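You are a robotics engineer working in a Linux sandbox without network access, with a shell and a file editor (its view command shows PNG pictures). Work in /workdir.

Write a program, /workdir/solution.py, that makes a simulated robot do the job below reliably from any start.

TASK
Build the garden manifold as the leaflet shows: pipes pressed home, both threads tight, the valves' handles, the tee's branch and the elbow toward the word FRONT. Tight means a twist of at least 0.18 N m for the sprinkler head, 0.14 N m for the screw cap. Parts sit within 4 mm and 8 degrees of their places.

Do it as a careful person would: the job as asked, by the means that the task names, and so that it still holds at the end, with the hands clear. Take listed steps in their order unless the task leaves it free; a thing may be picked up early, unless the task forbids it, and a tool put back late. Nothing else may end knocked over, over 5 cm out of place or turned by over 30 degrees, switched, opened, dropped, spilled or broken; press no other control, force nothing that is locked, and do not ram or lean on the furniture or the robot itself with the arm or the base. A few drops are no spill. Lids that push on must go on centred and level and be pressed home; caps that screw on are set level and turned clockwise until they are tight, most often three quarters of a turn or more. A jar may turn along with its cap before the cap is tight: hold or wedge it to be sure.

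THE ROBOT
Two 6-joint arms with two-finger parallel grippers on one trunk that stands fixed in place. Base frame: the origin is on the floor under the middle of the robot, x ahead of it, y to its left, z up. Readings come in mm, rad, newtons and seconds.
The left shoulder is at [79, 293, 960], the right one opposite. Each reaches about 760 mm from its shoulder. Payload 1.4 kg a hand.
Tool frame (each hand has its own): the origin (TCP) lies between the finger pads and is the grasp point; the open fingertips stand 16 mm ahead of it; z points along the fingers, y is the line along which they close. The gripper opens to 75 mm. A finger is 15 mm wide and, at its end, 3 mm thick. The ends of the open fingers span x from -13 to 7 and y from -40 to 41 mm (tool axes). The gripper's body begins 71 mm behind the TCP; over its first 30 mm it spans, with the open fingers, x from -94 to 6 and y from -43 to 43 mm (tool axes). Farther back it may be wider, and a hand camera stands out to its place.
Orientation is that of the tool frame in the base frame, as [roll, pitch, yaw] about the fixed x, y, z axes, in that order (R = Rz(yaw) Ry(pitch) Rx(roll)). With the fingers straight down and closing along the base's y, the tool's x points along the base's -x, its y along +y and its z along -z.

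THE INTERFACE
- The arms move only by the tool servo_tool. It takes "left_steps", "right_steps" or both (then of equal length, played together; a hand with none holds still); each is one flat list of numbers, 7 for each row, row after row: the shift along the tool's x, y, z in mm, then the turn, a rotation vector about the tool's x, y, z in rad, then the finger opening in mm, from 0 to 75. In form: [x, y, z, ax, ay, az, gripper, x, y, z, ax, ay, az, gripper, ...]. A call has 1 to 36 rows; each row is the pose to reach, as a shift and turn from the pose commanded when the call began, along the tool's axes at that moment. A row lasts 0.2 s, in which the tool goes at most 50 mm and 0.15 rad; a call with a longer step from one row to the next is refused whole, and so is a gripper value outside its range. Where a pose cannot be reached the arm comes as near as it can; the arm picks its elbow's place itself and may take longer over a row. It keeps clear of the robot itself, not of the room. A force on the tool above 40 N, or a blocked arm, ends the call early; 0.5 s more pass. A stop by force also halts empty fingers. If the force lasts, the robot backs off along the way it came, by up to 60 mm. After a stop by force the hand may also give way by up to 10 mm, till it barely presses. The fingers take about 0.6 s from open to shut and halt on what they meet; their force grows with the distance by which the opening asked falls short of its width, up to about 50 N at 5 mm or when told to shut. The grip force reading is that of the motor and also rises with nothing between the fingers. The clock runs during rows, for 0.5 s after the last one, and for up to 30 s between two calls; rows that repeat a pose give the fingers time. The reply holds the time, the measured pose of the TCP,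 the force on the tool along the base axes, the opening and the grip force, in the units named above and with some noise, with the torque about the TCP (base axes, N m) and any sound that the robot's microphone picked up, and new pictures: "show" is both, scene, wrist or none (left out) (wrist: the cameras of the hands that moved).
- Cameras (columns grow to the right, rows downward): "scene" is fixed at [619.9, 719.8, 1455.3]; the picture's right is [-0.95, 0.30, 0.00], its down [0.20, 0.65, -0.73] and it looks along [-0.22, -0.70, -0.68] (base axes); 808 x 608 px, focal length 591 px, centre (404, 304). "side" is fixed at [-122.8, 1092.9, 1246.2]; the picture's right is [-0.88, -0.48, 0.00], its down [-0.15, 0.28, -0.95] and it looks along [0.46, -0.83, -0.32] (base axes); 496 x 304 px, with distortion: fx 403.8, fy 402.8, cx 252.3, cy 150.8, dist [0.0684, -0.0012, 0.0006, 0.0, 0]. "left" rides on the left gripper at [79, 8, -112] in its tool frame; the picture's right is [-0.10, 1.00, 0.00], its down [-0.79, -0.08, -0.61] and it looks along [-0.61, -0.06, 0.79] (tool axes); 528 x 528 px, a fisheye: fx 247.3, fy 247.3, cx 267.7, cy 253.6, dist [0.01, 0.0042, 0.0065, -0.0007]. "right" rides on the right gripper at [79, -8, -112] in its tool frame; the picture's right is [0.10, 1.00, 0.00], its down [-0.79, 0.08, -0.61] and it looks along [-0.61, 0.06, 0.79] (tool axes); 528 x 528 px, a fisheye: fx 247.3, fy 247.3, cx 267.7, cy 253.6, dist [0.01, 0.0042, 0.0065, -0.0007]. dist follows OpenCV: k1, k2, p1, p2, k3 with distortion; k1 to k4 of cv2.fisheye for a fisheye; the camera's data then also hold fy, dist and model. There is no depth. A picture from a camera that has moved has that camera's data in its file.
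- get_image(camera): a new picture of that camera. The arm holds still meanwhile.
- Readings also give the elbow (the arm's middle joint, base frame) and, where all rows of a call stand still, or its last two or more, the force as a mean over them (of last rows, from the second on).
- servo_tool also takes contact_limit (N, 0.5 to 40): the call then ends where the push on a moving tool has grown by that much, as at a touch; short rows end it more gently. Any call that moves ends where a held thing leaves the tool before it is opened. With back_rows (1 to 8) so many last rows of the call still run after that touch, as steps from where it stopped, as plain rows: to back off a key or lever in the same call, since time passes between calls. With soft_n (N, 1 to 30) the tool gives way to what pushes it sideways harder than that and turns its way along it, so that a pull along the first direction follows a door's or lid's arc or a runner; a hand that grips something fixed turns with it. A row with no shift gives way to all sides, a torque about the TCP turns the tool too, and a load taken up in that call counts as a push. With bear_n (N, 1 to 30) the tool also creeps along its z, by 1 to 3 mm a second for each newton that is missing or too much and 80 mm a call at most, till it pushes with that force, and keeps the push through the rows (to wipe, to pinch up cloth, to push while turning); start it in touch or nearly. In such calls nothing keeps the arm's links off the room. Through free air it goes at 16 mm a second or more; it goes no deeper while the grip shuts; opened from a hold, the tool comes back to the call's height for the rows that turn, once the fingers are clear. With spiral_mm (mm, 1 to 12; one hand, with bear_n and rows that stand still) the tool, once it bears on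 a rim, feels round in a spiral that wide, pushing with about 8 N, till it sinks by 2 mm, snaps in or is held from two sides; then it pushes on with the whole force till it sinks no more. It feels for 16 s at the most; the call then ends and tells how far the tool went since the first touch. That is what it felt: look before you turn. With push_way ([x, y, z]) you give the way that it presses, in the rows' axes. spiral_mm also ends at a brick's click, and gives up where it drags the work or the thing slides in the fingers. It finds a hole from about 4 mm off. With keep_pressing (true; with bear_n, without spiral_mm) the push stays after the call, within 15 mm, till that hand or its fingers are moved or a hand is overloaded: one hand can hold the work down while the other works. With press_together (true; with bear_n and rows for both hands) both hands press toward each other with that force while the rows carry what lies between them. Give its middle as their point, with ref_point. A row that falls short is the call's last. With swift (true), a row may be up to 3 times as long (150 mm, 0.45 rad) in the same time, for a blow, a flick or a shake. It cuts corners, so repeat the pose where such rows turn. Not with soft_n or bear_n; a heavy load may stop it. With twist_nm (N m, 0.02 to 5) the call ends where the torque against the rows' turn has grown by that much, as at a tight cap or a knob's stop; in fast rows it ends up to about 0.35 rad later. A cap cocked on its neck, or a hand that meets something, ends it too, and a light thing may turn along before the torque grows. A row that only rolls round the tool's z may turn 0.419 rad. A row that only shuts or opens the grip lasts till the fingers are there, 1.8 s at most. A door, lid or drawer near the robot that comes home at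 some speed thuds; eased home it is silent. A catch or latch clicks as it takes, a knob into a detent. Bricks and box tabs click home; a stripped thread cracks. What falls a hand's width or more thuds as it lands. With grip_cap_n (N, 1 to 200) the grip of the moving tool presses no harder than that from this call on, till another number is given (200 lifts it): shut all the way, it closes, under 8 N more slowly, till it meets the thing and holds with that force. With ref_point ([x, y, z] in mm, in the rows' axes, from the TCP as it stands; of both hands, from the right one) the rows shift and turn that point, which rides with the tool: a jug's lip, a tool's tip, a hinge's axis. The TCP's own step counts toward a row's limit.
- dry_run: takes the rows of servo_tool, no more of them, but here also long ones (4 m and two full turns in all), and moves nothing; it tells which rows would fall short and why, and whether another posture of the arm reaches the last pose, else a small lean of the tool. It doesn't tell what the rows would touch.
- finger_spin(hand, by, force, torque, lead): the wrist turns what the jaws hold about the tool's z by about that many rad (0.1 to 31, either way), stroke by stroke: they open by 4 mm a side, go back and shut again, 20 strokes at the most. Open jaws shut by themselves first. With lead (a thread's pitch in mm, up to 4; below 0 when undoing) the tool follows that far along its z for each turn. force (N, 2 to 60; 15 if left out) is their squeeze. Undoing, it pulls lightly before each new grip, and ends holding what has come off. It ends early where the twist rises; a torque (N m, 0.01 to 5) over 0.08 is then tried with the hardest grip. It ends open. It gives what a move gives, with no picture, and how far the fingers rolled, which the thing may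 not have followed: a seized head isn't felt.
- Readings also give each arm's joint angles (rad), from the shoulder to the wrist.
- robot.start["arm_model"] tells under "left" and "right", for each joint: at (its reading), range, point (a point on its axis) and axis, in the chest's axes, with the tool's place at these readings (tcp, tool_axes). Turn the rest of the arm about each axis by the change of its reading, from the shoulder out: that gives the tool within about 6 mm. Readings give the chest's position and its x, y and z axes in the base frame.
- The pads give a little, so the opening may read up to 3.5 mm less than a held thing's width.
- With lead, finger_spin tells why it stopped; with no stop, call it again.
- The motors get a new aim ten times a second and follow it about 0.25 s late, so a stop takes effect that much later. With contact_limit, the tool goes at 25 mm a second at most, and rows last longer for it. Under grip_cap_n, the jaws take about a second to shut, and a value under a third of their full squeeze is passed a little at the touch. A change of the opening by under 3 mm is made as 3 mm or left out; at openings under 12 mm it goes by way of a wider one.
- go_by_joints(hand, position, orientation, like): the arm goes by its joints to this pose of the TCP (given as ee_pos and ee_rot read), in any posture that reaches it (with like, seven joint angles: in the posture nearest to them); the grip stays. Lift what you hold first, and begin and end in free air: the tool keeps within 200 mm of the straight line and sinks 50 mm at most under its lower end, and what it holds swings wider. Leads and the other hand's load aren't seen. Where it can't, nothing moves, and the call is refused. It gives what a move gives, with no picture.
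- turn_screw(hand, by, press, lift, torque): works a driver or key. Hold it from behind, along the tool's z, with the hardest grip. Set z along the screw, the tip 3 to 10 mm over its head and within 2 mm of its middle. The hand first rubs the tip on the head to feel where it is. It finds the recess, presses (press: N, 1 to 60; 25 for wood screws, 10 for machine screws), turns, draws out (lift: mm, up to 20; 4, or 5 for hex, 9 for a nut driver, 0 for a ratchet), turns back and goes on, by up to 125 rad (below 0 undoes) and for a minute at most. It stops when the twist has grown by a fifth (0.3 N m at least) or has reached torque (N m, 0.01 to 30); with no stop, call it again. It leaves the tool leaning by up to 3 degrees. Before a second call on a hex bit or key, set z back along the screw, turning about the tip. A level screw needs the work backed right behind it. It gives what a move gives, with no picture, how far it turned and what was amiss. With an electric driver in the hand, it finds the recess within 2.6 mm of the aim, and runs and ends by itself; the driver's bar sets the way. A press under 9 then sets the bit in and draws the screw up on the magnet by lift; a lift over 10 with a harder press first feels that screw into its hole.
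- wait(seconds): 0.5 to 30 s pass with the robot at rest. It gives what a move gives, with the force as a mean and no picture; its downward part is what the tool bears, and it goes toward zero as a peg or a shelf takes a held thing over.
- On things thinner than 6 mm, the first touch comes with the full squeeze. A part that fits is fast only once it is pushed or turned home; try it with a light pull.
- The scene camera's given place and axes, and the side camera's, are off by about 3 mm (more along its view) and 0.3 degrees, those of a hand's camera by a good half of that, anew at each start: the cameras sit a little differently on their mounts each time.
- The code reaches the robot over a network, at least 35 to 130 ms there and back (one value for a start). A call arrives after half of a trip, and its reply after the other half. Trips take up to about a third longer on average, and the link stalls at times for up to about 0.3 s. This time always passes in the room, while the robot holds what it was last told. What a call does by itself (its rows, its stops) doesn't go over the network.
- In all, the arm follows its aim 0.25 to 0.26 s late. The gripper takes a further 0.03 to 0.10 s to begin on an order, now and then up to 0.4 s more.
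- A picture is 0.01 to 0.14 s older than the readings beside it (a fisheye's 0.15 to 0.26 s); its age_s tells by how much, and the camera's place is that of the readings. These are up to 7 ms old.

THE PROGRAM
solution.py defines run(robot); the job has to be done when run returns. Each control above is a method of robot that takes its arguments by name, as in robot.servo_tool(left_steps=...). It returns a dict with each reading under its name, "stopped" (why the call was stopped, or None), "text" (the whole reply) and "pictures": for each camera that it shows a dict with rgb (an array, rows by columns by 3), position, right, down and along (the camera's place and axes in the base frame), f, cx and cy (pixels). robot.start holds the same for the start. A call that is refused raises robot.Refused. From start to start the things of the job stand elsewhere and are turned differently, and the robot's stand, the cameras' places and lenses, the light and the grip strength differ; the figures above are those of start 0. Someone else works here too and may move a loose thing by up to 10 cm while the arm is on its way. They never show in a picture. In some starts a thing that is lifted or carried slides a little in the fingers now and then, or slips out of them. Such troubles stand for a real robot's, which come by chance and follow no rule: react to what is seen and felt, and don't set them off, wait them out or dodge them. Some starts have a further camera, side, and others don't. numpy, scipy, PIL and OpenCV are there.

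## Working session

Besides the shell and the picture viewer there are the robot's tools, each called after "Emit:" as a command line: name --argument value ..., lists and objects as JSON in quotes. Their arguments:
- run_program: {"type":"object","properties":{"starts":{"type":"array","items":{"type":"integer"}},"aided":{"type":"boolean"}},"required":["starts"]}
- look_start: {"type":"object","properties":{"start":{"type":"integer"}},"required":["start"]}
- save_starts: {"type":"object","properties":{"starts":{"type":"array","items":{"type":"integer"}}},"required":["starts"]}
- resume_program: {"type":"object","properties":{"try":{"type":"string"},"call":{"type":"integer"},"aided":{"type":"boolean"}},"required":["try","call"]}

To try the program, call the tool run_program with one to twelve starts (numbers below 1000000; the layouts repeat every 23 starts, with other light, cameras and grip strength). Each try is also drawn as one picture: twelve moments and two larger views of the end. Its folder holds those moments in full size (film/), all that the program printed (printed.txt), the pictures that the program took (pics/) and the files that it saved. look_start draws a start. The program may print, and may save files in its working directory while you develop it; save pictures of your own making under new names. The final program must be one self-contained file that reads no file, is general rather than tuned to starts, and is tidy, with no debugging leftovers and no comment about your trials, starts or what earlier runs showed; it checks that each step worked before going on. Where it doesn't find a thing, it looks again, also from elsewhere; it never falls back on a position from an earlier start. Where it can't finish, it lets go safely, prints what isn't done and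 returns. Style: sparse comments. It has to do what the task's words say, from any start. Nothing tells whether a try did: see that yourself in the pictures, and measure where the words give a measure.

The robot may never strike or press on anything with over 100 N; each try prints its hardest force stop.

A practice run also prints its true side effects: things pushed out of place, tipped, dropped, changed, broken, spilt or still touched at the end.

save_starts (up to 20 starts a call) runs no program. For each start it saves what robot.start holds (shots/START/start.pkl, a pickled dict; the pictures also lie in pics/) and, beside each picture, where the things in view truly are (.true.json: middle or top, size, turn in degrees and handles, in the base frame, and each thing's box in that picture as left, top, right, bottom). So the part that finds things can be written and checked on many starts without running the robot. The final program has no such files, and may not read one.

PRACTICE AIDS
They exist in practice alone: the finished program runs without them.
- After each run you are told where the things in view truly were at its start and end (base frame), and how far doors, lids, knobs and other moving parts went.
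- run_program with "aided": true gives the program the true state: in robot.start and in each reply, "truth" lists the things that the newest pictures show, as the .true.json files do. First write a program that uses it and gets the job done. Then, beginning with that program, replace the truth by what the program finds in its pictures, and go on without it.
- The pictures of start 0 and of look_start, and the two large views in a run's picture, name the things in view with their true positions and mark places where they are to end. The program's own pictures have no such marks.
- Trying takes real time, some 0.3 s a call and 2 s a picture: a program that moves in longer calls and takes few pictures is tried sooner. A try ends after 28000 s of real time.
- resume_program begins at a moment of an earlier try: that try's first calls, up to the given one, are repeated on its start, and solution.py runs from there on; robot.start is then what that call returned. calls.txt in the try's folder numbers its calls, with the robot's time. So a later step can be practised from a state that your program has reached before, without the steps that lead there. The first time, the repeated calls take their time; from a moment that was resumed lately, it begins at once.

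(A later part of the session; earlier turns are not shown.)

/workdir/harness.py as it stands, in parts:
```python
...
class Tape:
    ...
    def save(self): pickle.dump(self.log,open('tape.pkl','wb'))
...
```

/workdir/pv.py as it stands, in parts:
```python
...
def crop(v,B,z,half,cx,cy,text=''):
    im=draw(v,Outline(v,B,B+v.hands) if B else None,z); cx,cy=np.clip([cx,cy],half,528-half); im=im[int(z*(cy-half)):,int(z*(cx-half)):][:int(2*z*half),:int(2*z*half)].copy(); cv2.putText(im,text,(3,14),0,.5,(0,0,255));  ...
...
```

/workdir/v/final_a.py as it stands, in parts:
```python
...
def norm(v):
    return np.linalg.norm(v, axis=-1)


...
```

Emit:
run_program --starts '[253,254,255,256,257,258,259,260,261,262]'

```text
start 253: the program ran to its end; ended at 2469 s after 1124 calls; force stops 0; side effects: none; picture: runs/041_start253/film.png
truly, at the start (base frame, mm): manifold header middle [564.0, 48.0, 767.0], turned -90.0 degrees; threaded adaptor middle [486.0, -223.0, 752.0], turned -66.0 degrees; rubber washer middle [427.0, -256.0, 738.0], turned -90.0 degrees; blue-handled stop valve middle [602.0, -256.0, 768.0], turned -90.0 degrees; red-handled stop valve middle [602.0, -311.0, 768.0], turned -90.0 degrees; banded tee middle [611.0, -382.0, 768.0], turned 145.0 degrees; hose tail middle [519.0, -283.0, 756.0], turned -90.0 degrees; spout elbow middle [504.0, -338.0, 756.0], turned -90.0 degrees; stop end middle [465.0, -448.0, 733.0], turned 1.0 degrees; long pipe middle [594.0, 411.0, 786.0], turned -92.0 degrees; short pipe middle [531.0, 412.0, 769.0], turned -92.0 degrees; short pipe middle [480.0, 337.0, 740.0], turned 29.0 degrees; long pipe middle [559.0, 348.0, 786.0], turned -92.0 degrees; sprinkler head middle [427.0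, -311.0, 751.0], turned -90.0 degrees; screw cap middle [521.0, -427.0, 736.0], turned 167.0 degrees; stub pipe middle [405.0, 416.0, 760.0], turned -92.0 degrees
truly, at the end (base frame, mm): manifold header middle [540.0, 47.0, 767.0], turned -84.0 degrees; threaded adaptor middle [522.0, 216.0, 885.0], turned -47.0 degrees; rubber washer middle [523.0, 216.0, 896.0], turned -69.0 degrees; blue-handled stop valve middle [522.0, 131.0, 866.0], turned -84.0 degrees; red-handled stop valve middle [531.0, 47.0, 866.0], turned -87.0 degrees; banded tee middle [535.0, -38.0, 901.0], turned -89.0 degrees; hose tail middle [531.0, 132.0, 947.0], turned 4.0 degrees; spout elbow middle [526.0, 46.0, 946.0], turned -83.0 degrees; stop end middle [548.0, -37.0, 969.0], turned 51.0 degrees; long pipe middle [548.0, -37.0, 828.0], turned -135.0 degrees; short pipe middle [531.0, 132.0, 810.0], turned -126.0 degrees; short pipe middle [540.0, 47.0, 810.0], turned 172.0 degrees; long pipe middle [522.0, 216.0, 828.0], turned -80.0 degrees; sprinkler head middle [522.0, 216.0, 920.0], turned 59.0 degrees; screw cap middle [557.0, -122.0, 811.0], turned -113.0 degrees; stub pipe middle [540.0, 47.0, 912.0], turned -130.0 degrees
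Trying again: the washer has not caught on the thread.
Trying again: no way to bring the washer to its place.

start 254: the program ran to its end; ended at 2825 s after 1254 calls; force stops 0; side effects: none; picture: runs/041_start254/film.png
truly, at the start (base frame, mm): manifold header middle [497.0, 64.0, 767.0], turned -96.0 degrees; threaded adaptor middle [377.0, -206.0, 752.0], turned -116.0 degrees; rubber washer middle [377.0, -256.0, 738.0], turned -90.0 degrees; blue-handled stop valve middle [552.0, -256.0, 768.0], turned -90.0 degrees; red-handled stop valve middle [552.0, -311.0, 768.0], turned -90.0 degrees; banded tee middle [548.0, -366.0, 768.0], turned -90.0 degrees; hose tail middle [469.0, -283.0, 756.0], turned -90.0 degrees; spout elbow middle [454.0, -338.0, 756.0], turned -90.0 degrees; stop end middle [534.0, -418.0, 744.0], turned 80.0 degrees; long pipe middle [559.0, 412.0, 786.0], turned -90.0 degrees; short pipe middle [481.0, 397.0, 740.0], turned 45.0 degrees; short pipe middle [463.0, 348.0, 769.0], turned -90.0 degrees; long pipe middle [526.0, 348.0, 786.0], turned -90.0 degrees; sprinkler head middle [375.0, -335.0, 744.0], turned -155.0 degrees; screw cap middle [379.0, -390.0, 738.0], turned -27.0 degrees; stub pipe middle [370.0, 412.0, 760.0], turned -90.0 degrees
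truly, at the end (base frame, mm): manifold header middle [482.0, 51.0, 767.0], turned -92.0 degrees; threaded adaptor middle [487.0, 221.0, 885.0], turned -65.0 degrees; rubber washer middle [487.0, 221.0, 896.0], turned -59.0 degrees; blue-handled stop valve middle [476.0, 136.0, 866.0], turned -93.0 degrees; red-handled stop valve middle [473.0, 51.0, 866.0], turned -91.0 degrees; banded tee middle [466.0, -34.0, 901.0], turned -91.0 degrees; hose tail middle [484.0, 136.0, 947.0], turned -2.0 degrees; spout elbow middle [468.0, 52.0, 946.0], turned -93.0 degrees; stop end middle [480.0, -34.0, 969.0], turned 114.0 degrees; long pipe middle [480.0, -34.0, 828.0], turned -127.0 degrees; short pipe middle [482.0, 51.0, 810.0], turned 168.0 degrees; short pipe middle [484.0, 136.0, 810.0], turned -117.0 degrees; long pipe middle [487.0, 221.0, 828.0], turned -93.0 degrees; sprinkler head middle [487.0, 221.0, 920.0], turned 112.0 degrees; screw cap middle [477.0, -119.0, 811.0], turned 16.0 degrees; stub pipe middle [485.0, 136.0, 912.0], turned -122.0 degrees
Trying again: the left hand has met something.
Trying again: the left hand has met something.
Trying again: the left hand has met something.
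Trying again: the stub pipe sticks on its way in.

start 255: the program ran to its end; ended at 2369 s after 995 calls; force stops 0; side effects: none; picture: runs/041_start255/film.png
truly, at the start (base frame, mm): manifold header middle [464.0, -95.0, 767.0], turned -92.0 degrees; threaded adaptor middle [355.0, -353.0, 752.0], turned -12.0 degrees; rubber washer middle [327.0, -406.0, 738.0], turned -90.0 degrees; blue-handled stop valve middle [502.0, -406.0, 768.0], turned -90.0 degrees; red-handled stop valve middle [502.0, -461.0, 768.0], turned -90.0 degrees; banded tee middle [498.0, -516.0, 768.0], turned -90.0 degrees; hose tail middle [446.0, -445.0, 756.0], turned 11.0 degrees; spout elbow middle [404.0, -488.0, 756.0], turned -90.0 degrees; stop end middle [490.0, -594.0, 733.0], turned 3.0 degrees; long pipe middle [499.0, 261.0, 786.0], turned -89.0 degrees; short pipe middle [436.0, 260.0, 769.0], turned -89.0 degrees; short pipe middle [405.0, 195.0, 769.0], turned -89.0 degrees; long pipe middle [468.0, 197.0, 786.0], turned -89.0 degrees; sprinkler head middle [342.0, -458.0, 744.0], turned -95.0 degrees; screw cap middle [296.0, -507.0, 738.0], turned -38.0 degrees; stub pipe middle [310.0, 257.0, 760.0], turned -89.0 degrees
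truly, at the end (base frame, mm): manifold header middle [463.0, -96.0, 767.0], turned -93.0 degrees; threaded adaptor middle [472.0, 74.0, 885.0], turned 46.0 degrees; rubber washer middle [472.0, 74.0, 896.0], turned -120.0 degrees; blue-handled stop valve middle [459.0, -10.0, 866.0], turned -96.0 degrees; red-handled stop valve middle [454.0, -95.0, 866.0], turned -92.0 degrees; banded tee middle [446.0, -179.0, 901.0], turned -97.0 degrees; hose tail middle [468.0, -11.0, 947.0], turned 22.0 degrees; spout elbow middle [450.0, -95.0, 946.0], turned -92.0 degrees; stop end middle [459.0, -180.0, 969.0], turned -143.0 degrees; long pipe middle [472.0, 74.0, 828.0], turned -135.0 degrees; short pipe middle [463.0, -96.0, 810.0], turned -136.0 degrees; short pipe middle [468.0, -11.0, 810.0], turned -107.0 degrees; long pipe middle [459.0, -180.0, 828.0], turned -137.0 degrees; sprinkler head middle [472.0, 74.0, 920.0], turned 175.0 degrees; screw cap middle [455.0, -265.0, 811.0], turned 34.0 degrees; stub pipe middle [459.0, -180.0, 947.0], turned -157.0 degrees
Trying again: the right arm has fallen short.
Trying again: the stop end sticks on its way in.
Trying again: the stop end does not go into its place.

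start 256: the program ran to its end; ended at 2236 s after 1032 calls; force stops 0; side effects: none; picture: runs/041_start256/film.png
truly, at the start (base frame, mm): manifold header middle [516.0, 11.0, 767.0], turned -93.0 degrees; threaded adaptor middle [362.0, -138.0, 738.0], turned -157.0 degrees; rubber washer middle [377.0, -306.0, 738.0], turned -90.0 degrees; blue-handled stop valve middle [552.0, -306.0, 768.0], turned -90.0 degrees; red-handled stop valve middle [552.0, -361.0, 768.0], turned -90.0 degrees; banded tee middle [548.0, -416.0, 768.0], turned -90.0 degrees; hose tail middle [422.0, -343.0, 756.0], turned 11.0 degrees; spout elbow middle [489.0, -381.0, 755.0], turned -58.0 degrees; stop end middle [442.0, -467.0, 744.0], turned 8.0 degrees; long pipe middle [567.0, 379.0, 786.0], turned -84.0 degrees; short pipe middle [494.0, 357.0, 740.0], turned 63.0 degrees; short pipe middle [478.0, 305.0, 769.0], turned -84.0 degrees; long pipe middle [541.0, 312.0, 786.0], turned -84.0 degrees; sprinkler head middle [377.0, -361.0, 751.0], turned -90.0 degrees; screw cap middle [342.0, -413.0, 738.0], turned 78.0 degrees; stub pipe middle [379.0, 360.0, 760.0], turned -84.0 degrees
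truly, at the end (base frame, mm): manifold header middle [516.0, 11.0, 767.0], turned -93.0 degrees; threaded adaptor middle [525.0, 180.0, 885.0], turned 155.0 degrees; rubber washer middle [524.0, 180.0, 896.0], turned 28.0 degrees; blue-handled stop valve middle [511.0, 96.0, 866.0], turned -93.0 degrees; red-handled stop valve middle [507.0, 11.0, 866.0], turned -94.0 degrees; banded tee middle [498.0, -74.0, 901.0], turned -90.0 degrees; hose tail middle [520.0, 95.0, 947.0], turned 66.0 degrees; spout elbow middle [502.0, 12.0, 946.0], turned -94.0 degrees; stop end middle [512.0, -74.0, 969.0], turned 32.0 degrees; long pipe middle [511.0, -74.0, 828.0], turned -132.0 degrees; short pipe middle [516.0, 11.0, 810.0], turned 148.0 degrees; short pipe middle [520.0, 96.0, 810.0], turned -109.0 degrees; long pipe middle [525.0, 181.0, 828.0], turned -94.0 degrees; sprinkler head middle [525.0, 180.0, 920.0], turned 9.0 degrees; screw cap middle [507.0, -159.0, 811.0], turned 29.0 degrees; stub pipe middle [511.0, -74.0, 947.0], turned -101.0 degrees

start 257: the program ran to its end; ended at 2253 s after 1006 calls; force stops 0; side effects: none; picture: runs/041_start257/film.png
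truly, at the start (base frame, mm): manifold header middle [533.0, 53.0, 767.0], turned -91.0 degrees; threaded adaptor middle [420.0, -157.0, 743.0], turned -44.0 degrees; rubber washer middle [427.0, -256.0, 738.0], turned -90.0 degrees; blue-handled stop valve middle [602.0, -256.0, 768.0], turned -90.0 degrees; red-handled stop valve middle [602.0, -311.0, 768.0], turned -90.0 degrees; banded tee middle [598.0, -366.0, 768.0], turned -90.0 degrees; hose tail middle [478.0, -236.0, 756.0], turned 126.0 degrees; spout elbow middle [504.0, -338.0, 756.0], turned -90.0 degrees; stop end middle [379.0, -444.0, 733.0], turned 150.0 degrees; long pipe middle [611.0, 418.0, 786.0], turned -90.0 degrees; short pipe middle [548.0, 418.0, 769.0], turned -90.0 degrees; short pipe middle [515.0, 355.0, 769.0], turned -90.0 degrees; long pipe middle [578.0, 354.0, 786.0], turned -90.0 degrees; sprinkler head middle [427.0, -311.0, 751.0], turned -90.0 degrees; screw cap middle [438.0, -380.0, 738.0], turned -179.0 degrees; stub pipe middle [422.0, 419.0, 760.0], turned -90.0 degrees
truly, at the end (base frame, mm): manifold header middle [510.0, 48.0, 767.0], turned -84.0 degrees; threaded adaptor middle [493.0, 217.0, 885.0], turned 12.0 degrees; rubber washer middle [493.0, 218.0, 896.0], turned -13.0 degrees; blue-handled stop valve middle [493.0, 132.0, 866.0], turned -84.0 degrees; red-handled stop valve middle [501.0, 47.0, 866.0], turned -84.0 degrees; banded tee middle [505.0, -38.0, 901.0], turned -80.0 degrees; hose tail middle [501.0, 133.0, 947.0], turned 161.0 degrees; spout elbow middle [496.0, 47.0, 946.0], turned -85.0 degrees; stop end middle [518.0, -36.0, 969.0], turned -10.0 degrees; long pipe middle [518.0, -36.0, 828.0], turned -126.0 degrees; short pipe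 middle [510.0, 48.0, 810.0], turned -129.0 degrees; short pipe middle [502.0, 133.0, 810.0], turned -100.0 degrees; long pipe middle [493.0, 218.0, 828.0], turned -85.0 degrees; sprinkler head middle [493.0, 217.0, 920.0], turned 117.0 degrees; screw cap middle [526.0, -121.0, 811.0], turned 173.0 degrees; stub pipe middle [501.0, 133.0, 912.0], turned -131.0 degrees
Trying again: the sprinkler head is not where it was.

start 258: the program ran to its end; ended at 1995 s after 954 calls; force stops 0; side effects: none; picture: runs/041_start258/film.png
truly, at the start (base frame, mm): manifold header middle [410.0, -53.0, 767.0], turned 110.0 degrees; threaded adaptor middle [419.0, -328.0, 752.0], turned -90.0 degrees; rubber washer middle [327.0, -356.0, 738.0], turned -90.0 degrees; blue-handled stop valve middle [521.0, -343.0, 768.0], turned -67.0 degrees; red-handled stop valve middle [502.0, -411.0, 768.0], turned -90.0 degrees; banded tee middle [498.0, -466.0, 768.0], turned -90.0 degrees; hose tail middle [419.0, -383.0, 756.0], turned -90.0 degrees; spout elbow middle [404.0, -438.0, 756.0], turned -90.0 degrees; stop end middle [360.0, -513.0, 744.0], turned -134.0 degrees; long pipe middle [529.0, 327.0, 786.0], turned -81.0 degrees; short pipe middle [466.0, 316.0, 769.0], turned -81.0 degrees; short pipe middle [458.0, 224.0, 740.0], turned 80.0 degrees; long pipe middle [507.0, 258.0, 786.0], turned -81.0 degrees; sprinkler head middle [327.0, -411.0, 751.0], turned -90.0 degrees; screw cap middle [437.0, -526.0, 737.0], turned -29.0 degrees; stub pipe middle [342.0, 296.0, 760.0], turned -81.0 degrees
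truly, at the end (base frame, mm): manifold header middle [410.0, -51.0, 767.0], turned 110.0 degrees; threaded adaptor middle [468.0, -210.0, 885.0], turned -131.0 degrees; rubber washer middle [467.0, -211.0, 896.0], turned -103.0 degrees; blue-handled stop valve middle [447.0, -128.0, 866.0], turned 109.0 degrees; red-handled stop valve middle [418.0, -47.0, 866.0], turned 110.0 degrees; banded tee middle [393.0, 33.0, 901.0], turned 107.0 degrees; hose tail middle [438.0, -131.0, 947.0], turned -113.0 degrees; spout elbow middle [422.0, -46.0, 946.0], turned 111.0 degrees; stop end middle [380.0, 30.0, 969.0], turned -53.0 degrees; long pipe middle [381.0, 29.0, 828.0], turned -118.0 degrees; short pipe middle [439.0, -130.0, 810.0], turned -119.0 degrees; short pipe middle [410.0, -51.0, 810.0], turned 82.0 degrees; long pipe middle [468.0, -210.0, 828.0], turned -122.0 degrees; sprinkler head middle [468.0, -210.0, 920.0], turned -50.0 degrees; screw cap middle [351.0, 109.0, 811.0], turned 122.0 degrees; stub pipe middle [380.0, 29.0, 947.0], turned -118.0 degrees

start 259: the program ran to its end; ended at 2138 s after 887 calls; force stops 0; side effects: none; picture: runs/041_start259/film.png
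truly, at the start (base frame, mm): manifold header middle [418.0, -44.0, 767.0], turned -86.0 degrees; threaded adaptor middle [306.0, -155.0, 736.0], turned 93.0 degrees; rubber washer middle [327.0, -356.0, 738.0], turned -90.0 degrees; blue-handled stop valve middle [502.0, -356.0, 768.0], turned -90.0 degrees; red-handled stop valve middle [502.0, -411.0, 768.0], turned -90.0 degrees; banded tee middle [498.0, -466.0, 768.0], turned -90.0 degrees; hose tail middle [393.0, -392.0, 756.0], turned -98.0 degrees; spout elbow middle [404.0, -438.0, 756.0], turned -90.0 degrees; stop end middle [343.0, -492.0, 744.0], turned 128.0 degrees; long pipe middle [495.0, 313.0, 786.0], turned -89.0 degrees; short pipe middle [432.0, 312.0, 769.0], turned -89.0 degrees; short pipe middle [399.0, 248.0, 769.0], turned -89.0 degrees; long pipe middle [462.0, 249.0, 786.0], turned -89.0 degrees; sprinkler head middle [351.0, -403.0, 744.0], turned -5.0 degrees; screw cap middle [496.0, -527.0, 736.0], turned -88.0 degrees; stub pipe middle [306.0, 310.0, 760.0], turned -89.0 degrees
truly, at the end (base frame, mm): manifold header middle [417.0, -43.0, 767.0], turned -87.0 degrees; threaded adaptor middle [408.0, 126.0, 885.0], turned 42.0 degrees; rubber washer middle [408.0, 126.0, 896.0], turned -21.0 degrees; blue-handled stop valve middle [404.0, 41.0, 866.0], turned -87.0 degrees; red-handled stop valve middle [408.0, -44.0, 866.0], turned -88.0 degrees; banded tee middle [409.0, -129.0, 901.0], turned -87.0 degrees; hose tail middle [413.0, 41.0, 947.0], turned 42.0 degrees; spout elbow middle [404.0, -44.0, 946.0], turned -87.0 degrees; stop end middle [422.0, -129.0, 969.0], turned -171.0 degrees; long pipe middle [408.0, 126.0, 828.0], turned -130.0 degrees; short pipe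 middle [417.0, -43.0, 810.0], turned -123.0 degrees; short pipe middle [413.0, 41.0, 810.0], turned -116.0 degrees; long pipe middle [422.0, -128.0, 828.0], turned -159.0 degrees; sprinkler head middle [408.0, 126.0, 920.0], turned 54.0 degrees; screw cap middle [427.0, -213.0, 811.0], turned -9.0 degrees; stub pipe middle [422.0, -129.0, 947.0], turned 160.0 degrees

start 260: the program ran to its end; ended at 2319 s after 1036 calls; force stops 0; side effects: none; picture: runs/041_start260/film.png
truly, at the start (base frame, mm): manifold header middle [441.0, 121.0, 767.0], turned -90.0 degrees; threaded adaptor middle [314.0, -100.0, 743.0], turned -88.0 degrees; rubber washer middle [327.0, -206.0, 738.0], turned -90.0 degrees; blue-handled stop valve middle [502.0, -206.0, 768.0], turned -90.0 degrees; red-handled stop valve middle [502.0, -261.0, 768.0], turned -90.0 degrees; banded tee middle [498.0, -316.0, 768.0], turned -90.0 degrees; hose tail middle [419.0, -233.0, 756.0], turned -90.0 degrees; spout elbow middle [404.0, -288.0, 756.0], turned -90.0 degrees; stop end middle [495.0, -386.0, 733.0], turned -176.0 degrees; long pipe middle [521.0, 471.0, 786.0], turned -91.0 degrees; short pipe middle [458.0, 473.0, 769.0], turned -91.0 degrees; short pipe middle [423.0, 410.0, 769.0], turned -91.0 degrees; long pipe middle [486.0, 408.0, 786.0], turned -91.0 degrees; sprinkler head middle [327.0, -261.0, 751.0], turned -90.0 degrees; screw cap middle [328.0, -332.0, 738.0], turned -45.0 degrees; stub pipe middle [336.0, 440.0, 740.0], turned -53.0 degrees
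truly, at the end (base frame, mm): manifold header middle [427.0, 99.0, 767.0], turned -87.0 degrees; threaded adaptor middle [420.0, 269.0, 885.0], turned -59.0 degrees; rubber washer middle [419.0, 269.0, 896.0], turned -49.0 degrees; blue-handled stop valve middle [414.0, 184.0, 866.0], turned -88.0 degrees; red-handled stop valve middle [419.0, 99.0, 866.0], turned -88.0 degrees; banded tee middle [418.0, 14.0, 901.0], turned -89.0 degrees; hose tail middle [424.0, 184.0, 947.0], turned 1.0 degrees; spout elbow middle [414.0, 99.0, 946.0], turned -87.0 degrees; stop end middle [431.0, 14.0, 969.0], turned 26.0 degrees; long pipe middle [431.0, 14.0, 828.0], turned -144.0 degrees; short pipe middle [427.0, 99.0, 810.0], turned -115.0 degrees; short pipe middle [423.0, 184.0, 810.0], turned -95.0 degrees; long pipe middle [419.0, 269.0, 828.0], turned -77.0 degrees; sprinkler head middle [420.0, 269.0, 920.0], turned 4.0 degrees; screw cap middle [435.0, -71.0, 811.0], turned 3.0 degrees; stub pipe middle [431.0, 14.0, 947.0], turned 125.0 degrees
Trying again: the sprinkler head is not where it was.
Trying again: the left arm has fallen short.

start 261: the program ran to its end; ended at 2320 s after 1170 calls; force stops 0; side effects: none; picture: runs/041_start261/film.png
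truly, at the start (base frame, mm): manifold header middle [509.0, 115.0, 767.0], turned -95.0 degrees; threaded adaptor middle [378.0, -100.0, 743.0], turned -50.0 degrees; rubber washer middle [377.0, -206.0, 738.0], turned -90.0 degrees; blue-handled stop valve middle [552.0, -206.0, 768.0], turned -90.0 degrees; red-handled stop valve middle [552.0, -261.0, 768.0], turned -90.0 degrees; banded tee middle [548.0, -316.0, 768.0], turned -90.0 degrees; hose tail middle [469.0, -233.0, 756.0], turned -90.0 degrees; spout elbow middle [454.0, -288.0, 756.0], turned -90.0 degrees; stop end middle [365.0, -319.0, 744.0], turned 167.0 degrees; long pipe middle [544.0, 460.0, 786.0], turned -90.0 degrees; short pipe middle [481.0, 460.0, 769.0], turned -90.0 degrees; short pipe middle [448.0, 396.0, 769.0], turned -90.0 degrees; long pipe middle [511.0, 396.0, 786.0], turned -90.0 degrees; sprinkler head middle [377.0, -261.0, 751.0], turned -90.0 degrees; screw cap middle [404.0, -377.0, 736.0], turned -150.0 degrees; stub pipe middle [355.0, 459.0, 760.0], turned -90.0 degrees
truly, at the end (base frame, mm): manifold header middle [483.0, 102.0, 767.0], turned -86.0 degrees; threaded adaptor middle [472.0, 272.0, 885.0], turned 8.0 degrees; rubber washer middle [472.0, 271.0, 896.0], turned -59.0 degrees; blue-handled stop valve middle [468.0, 186.0, 866.0], turned -88.0 degrees; red-handled stop valve middle [474.0, 101.0, 866.0], turned -86.0 degrees; banded tee middle [474.0, 15.0, 901.0], turned -81.0 degrees; hose tail middle [477.0, 187.0, 947.0], turned -42.0 degrees; spout elbow middle [469.0, 101.0, 946.0], turned -86.0 degrees; stop end middle [488.0, 16.0, 969.0], turned -123.0 degrees; long pipe middle [488.0, 17.0, 828.0], turned -126.0 degrees; short pipe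 middle [483.0, 102.0, 810.0], turned -123.0 degrees; short pipe middle [477.0, 187.0, 810.0], turned -92.0 degrees; long pipe middle [472.0, 272.0, 828.0], turned -79.0 degrees; sprinkler head middle [472.0, 272.0, 920.0], turned -28.0 degrees; screw cap middle [493.0, -68.0, 811.0], turned -69.0 degrees; stub pipe middle [477.0, 187.0, 912.0], turned -134.0 degrees
Trying again: no way to bring the stub pipe to its place.

start 262: the program ran to its end; ended at 2044 s after 949 calls; force stops 0; side effects: none; picture: runs/041_start262/film.png
truly, at the start (base frame, mm): manifold header middle [499.0, -37.0, 767.0], turned -93.0 degrees; threaded adaptor middle [438.0, -327.0, 752.0], turned -46.0 degrees; rubber washer middle [377.0, -356.0, 738.0], turned -90.0 degrees; blue-handled stop valve middle [552.0, -356.0, 768.0], turned -90.0 degrees; red-handled stop valve middle [552.0, -411.0, 768.0], turned -90.0 degrees; banded tee middle [548.0, -466.0, 768.0], turned -90.0 degrees; hose tail middle [469.0, -383.0, 756.0], turned -90.0 degrees; spout elbow middle [454.0, -438.0, 756.0], turned -90.0 degrees; stop end middle [325.0, -291.0, 734.0], turned -124.0 degrees; long pipe middle [559.0, 312.0, 786.0], turned -90.0 degrees; short pipe middle [496.0, 312.0, 769.0], turned -90.0 degrees; short pipe middle [463.0, 248.0, 769.0], turned -90.0 degrees; long pipe middle [526.0, 248.0, 786.0], turned -90.0 degrees; sprinkler head middle [377.0, -411.0, 751.0], turned -90.0 degrees; screw cap middle [391.0, -492.0, 738.0], turned 29.0 degrees; stub pipe middle [370.0, 312.0, 760.0], turned -90.0 degrees
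truly, at the end (base frame, mm): manifold header middle [500.0, -38.0, 767.0], turned -93.0 degrees; threaded adaptor middle [508.0, 132.0, 885.0], turned 12.0 degrees; rubber washer middle [508.0, 132.0, 896.0], turned -125.0 degrees; blue-handled stop valve middle [495.0, 47.0, 866.0], turned -94.0 degrees; red-handled stop valve middle [491.0, -37.0, 866.0], turned -95.0 degrees; banded tee middle [483.0, -121.0, 901.0], turned -95.0 degrees; hose tail middle [504.0, 47.0, 947.0], turned -3.0 degrees; spout elbow middle [487.0, -38.0, 946.0], turned -91.0 degrees; stop end middle [496.0, -123.0, 969.0], turned 155.0 degrees; long pipe middle [496.0, -123.0, 828.0], turned -139.0 degrees; short pipe middle [500.0, -38.0, 810.0], turned -123.0 degrees; short pipe middle [504.0, 47.0, 810.0], turned -117.0 degrees; long pipe middle [508.0, 132.0, 828.0], turned -83.0 degrees; sprinkler head middle [508.0, 132.0, 920.0], turned -55.0 degrees; screw cap middle [492.0, -208.0, 811.0], turned 57.0 degrees; stub pipe middle [500.0, -38.0, 912.0], turned -121.0 degrees
Trying again: the sprinkler head is not where it was.
```

```bash
cd /workdir; cmp solution.py v/final_a.py && cmp solution.py runs/041_start253/solution.py && echo "solution.py is the one that ran"; ls runs/041_start253 runs/041_start253/film; cat > chk41.py <<'EOF'
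import numpy as np
# header, adaptor, washer, blue, red, tee, hose, elbow, stop, long, short, short, long, sprinkler, cap, stub  (x y z yaw)
D={
253:((564,48,-90),"540 47 767 -84;522 216 885 -47;523 216 896 -69;522 131 866 -84;531 47 866 -87;535 -38 901 -89;531 132 947 4;526 46 946 -83;548 -37 969 51;548 -37 828 0;531 132 810 0;540 47 810 0;522 216 828 0;522 216 920 0;557 -122 811 0;540 47 912 0"),
254:((497,64,-96),"482 51 767 -92;487 221 885 0;487 221 896 0;476 136 866 -93;473 51 866 -91;466 -34 901 -91;484 136 947 0;468 52 946 -93;480 -34 969 0;480 -34 828 0;482 51 810 0;484 136 810 0;487 221 828 0;487 221 920 0;477 -119 811 0;485 136 912 0"),
255:((464,-95,-92),"463 -96 767 -93;472 74 885 0;472 74 896 0;459 -10 866 -96;454 -95 866 -92;446 -179 901 -97;468 -11 947 0;450 -95 946 -92;459 -180 969 0;472 74 828 0;463 -96 810 0;468 -11 810 0;459 -180 828 0;472 74 920 0;455 -265 811 0;459 -180 947 0"),
256:((516,11,-93),"516 11 767 -93;525 180 885 0;524 180 896 0;511 96 866 -93;507 11 866 -94;498 -74 901 -90;520 95 947 0;502 12 946 -94;512 -74 969 0;511 -74 828 0;516 11 810 0;520 96 810 0;525 181 828 0;525 180 920 0;507 -159 811 0;511 -74 947 0"),
257:((533,53,-91),"510 48 767 -84;493 217 885 0;493 218 896 0;493 132 866 -84;501 47 866 -84;505 -38 901 -80;501 133 947 0;496 47 946 -85;518 -36 969 0;518 -36 828 0;510 48 810 0;502 133 810 0;493 218 828 0;493 217 920 0;526 -121 811 0;501 133 912 0"),
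258:((410,-53,110),"410 -51 767 110;468 -210 885 0;467 -211 896 0;447 -128 866 109;418 -47 866 110;393 33 901 107;438 -131 947 0;422 -46 946 111;380 30 969 0;381 29 828 0;439 -130 810 0;410 -51 810 0;468 -210 828 0;468 -210 920 0;351 109 811 0;380 29 947 0"),
259:((418,-44,-86),"417 -43 767 -87;408 126 885 0;408 126 896 0;404 41 866 -87;408 -44 866 -88;409 -129 901 -87;413 41 947 0;404 -44 946 -87;422 -129 969 0;408 126 828 0;417 -43 810 0;413 41 810 0;422 -128 828 0;408 126 920 0;427 -213 811 0;422 -129 947 0"),
260:((441,121,-90),"427 99 767 -87;420 269 885 0;419 269 896 0;414 184 866 -88;419 99 866 -88;418 14 901 -89;424 184 947 0;414 99 946 -87;431 14 969 0;431 14 828 0;427 99 810 0;423 184 810 0;419 269 828 0;420 269 920 0;435 -71 811 0;431 14 947 0"),
261:((509,115,-95),"483 102 767 -86;472 272 885 0;472 271 896 0;468 186 866 -88;474 101 866 -86;474 15 901 -81;477 187 947 0;469 101 946 -86;488 16 969 0;488 17 828 0;483 102 810 0;477 187 810 0;472 272 828 0;472 272 920 0;493 -68 811 0;477 187 912 0"),
262:((499,-37,-93),"500 -38 767 -93;508 132 885 0;508 132 896 0;495 47 866 -94;491 -37 866 -95;483 -121 901 -95;504 47 947 0;487 -38 946 -91;496 -123 969 0;496 -123 828 0;500 -38 810 0;504 47 810 0;508 132 828 0;508 132 920 0;492 -208 811 0;500 -38 912 0")}
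P={1:(-170,0,885),2:(-170,0,896),3:(-85,-8.6,866),4:(0,-8.6,866),5:(85,-13.1,901),6:(-85,0,947),7:(0,-13.2,946),8:(85,0,969),13:(-170,0,920),14:(170,0,811)}
for s,(h0,t) in D.items():
    A=np.array([r.split() for r in t.split(';')],float); a=np.radians(A[0,3]); R=np.array([[np.cos(a),np.sin(a)],[-np.sin(a),np.cos(a)]])
    L=np.c_[(A[:,:2]-A[0,:2])@R.T,A[:,2]]
    e=[np.linalg.norm(L[k]-p) for k,p in P.items()]
    e+=[min(np.linalg.norm(L[k]-p) for p in [(-170,0,828),(85,0,828),(-85,0,810),(0,0,810),(-85,0,912),(0,0,912),(85,0,947)]) for k in (9,10,11,12,15)]
    print(s,'worst place %.1f mm'%max(e),'fronts',(A[[3,4,5,7],3]-A[0,3]).astype(int),'header moved %.0f mm, %d deg'%(np.hypot(*(A[0,:2]-h0[:2])),A[0,3]-h0[2]))
EOF
python chk41.py
```

```text
solution.py is the one that ran
runs/041_start253:
calls.txt
film
film.png
pics
printed.txt
solution.py

runs/041_start253/film:
00_0s.png
01_66s.png
02_152s.png
03_247s.png
04_382s.png
05_586s.png
06_839s.png
07_1146s.png
08_1416s.png
09_1743s.png
10_2035s.png
11_2469s.png
253 worst place 1.2 mm fronts [ 0 -3 -5  1] header moved 24 mm, 6 deg
254 worst place 1.0 mm fronts [-1  1  1 -1] header moved 20 mm, 4 deg
255 worst place 1.3 mm fronts [-3  1 -4  1] header moved 1 mm, -1 deg
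256 worst place 1.2 mm fronts [ 0 -1  3 -1] header moved 0 mm, 0 deg
257 worst place 1.8 mm fronts [ 0  0  4 -1] header moved 24 mm, 7 deg
258 worst place 1.5 mm fronts [-1  0 -3  1] header moved 2 mm, 0 deg
259 worst place 1.2 mm fronts [ 0 -1  0  0] header moved 1 mm, -1 deg
260 worst place 1.9 mm fronts [-1 -1 -2  0] header moved 26 mm, 3 deg
261 worst place 2.3 mm fronts [-2  0  5  0] header moved 29 mm, 9 deg
262 worst place 1.3 mm fronts [-1 -2 -2  2] header moved 1 mm, 0 deg
```

View /workdir/runs/041_start255/film.png

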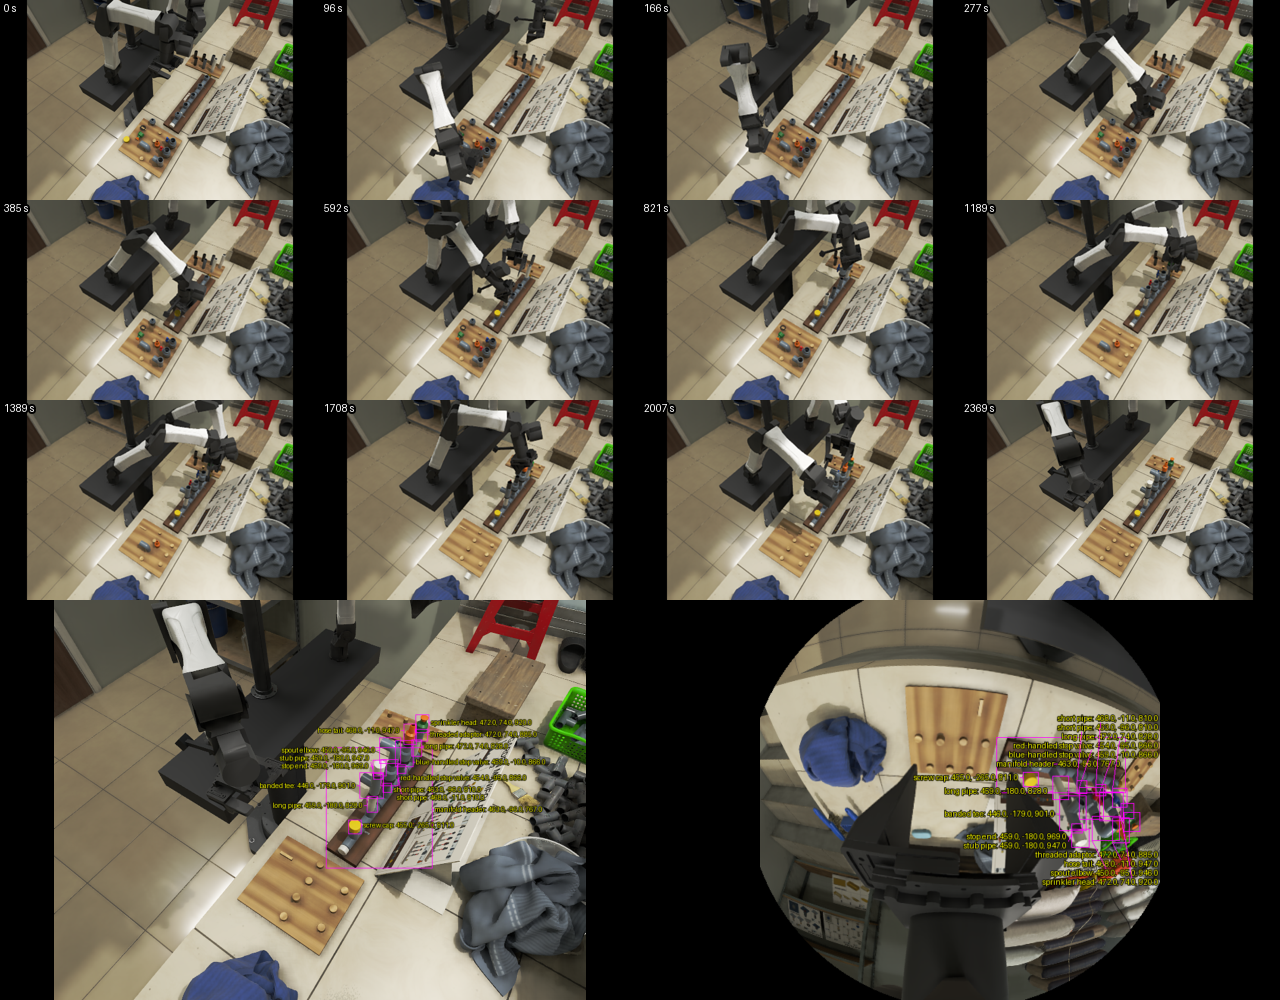

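```bash
cd /workdir; python - <<'EOF'
from PIL import Image, ImageDraw
import glob
W=Image.new('RGB',(5*380,2*380))
for k,s in enumerate(range(253,263)):
    im=Image.open(sorted(glob.glob(f'runs/041_start{s}/film/*.png'))[-1]).convert('RGB')
    w,h=im.size; im=im.crop((int(w*.22),int(h*.12),int(w*.22)+int(h*.82),int(h*.94))).resize((380,380))
    ImageDraw.Draw(im).text((4,4),str(s),fill=(255,255,0)); W.paste(im,(k%5*380,k//5*380))
W.save('ends41.png')
EOF
cat runs/041_start*/printed.txt | sort | uniq -c; cmp solution.py v/final_a.py
```

```text
      1 Trying again: no way to bring the stub pipe to its place.
      1 Trying again: no way to bring the washer to its place.
      1 Trying again: the left arm has fallen short.
      3 Trying again: the left hand has met something.
      1 Trying again: the right arm has fallen short.
      3 Trying again: the sprinkler head is not where it was.
      1 Trying again: the stop end does not go into its place.
      1 Trying again: the stop end sticks on its way in.
      1 Trying again: the stub pipe sticks on its way in.
      1 Trying again: the washer has not caught on the thread.
```

View /workdir/ends41.png

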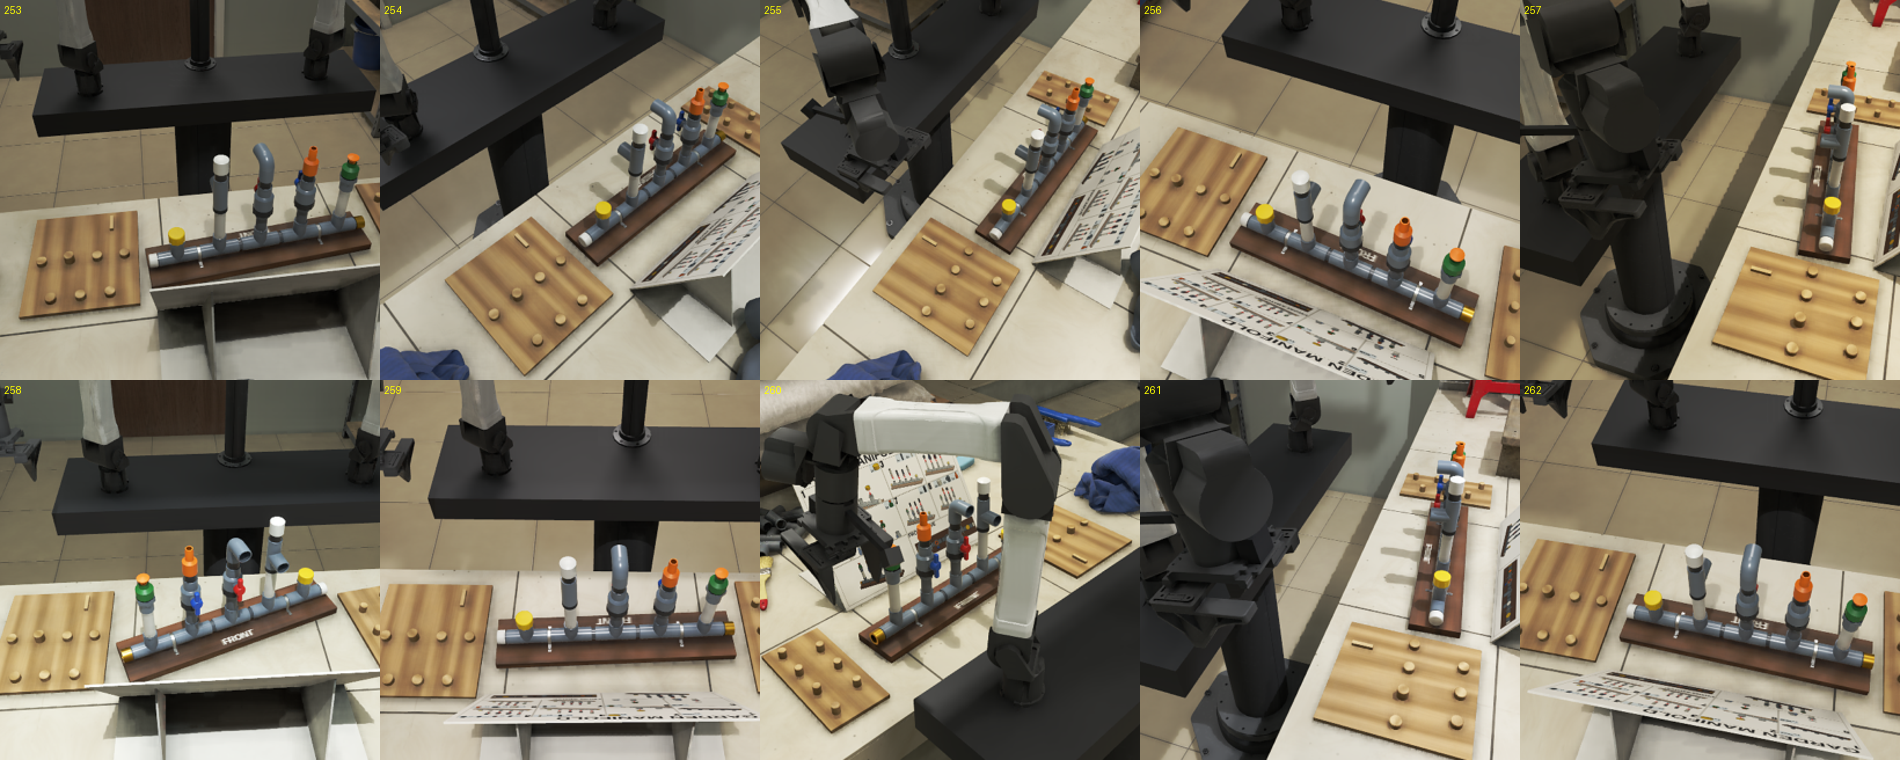

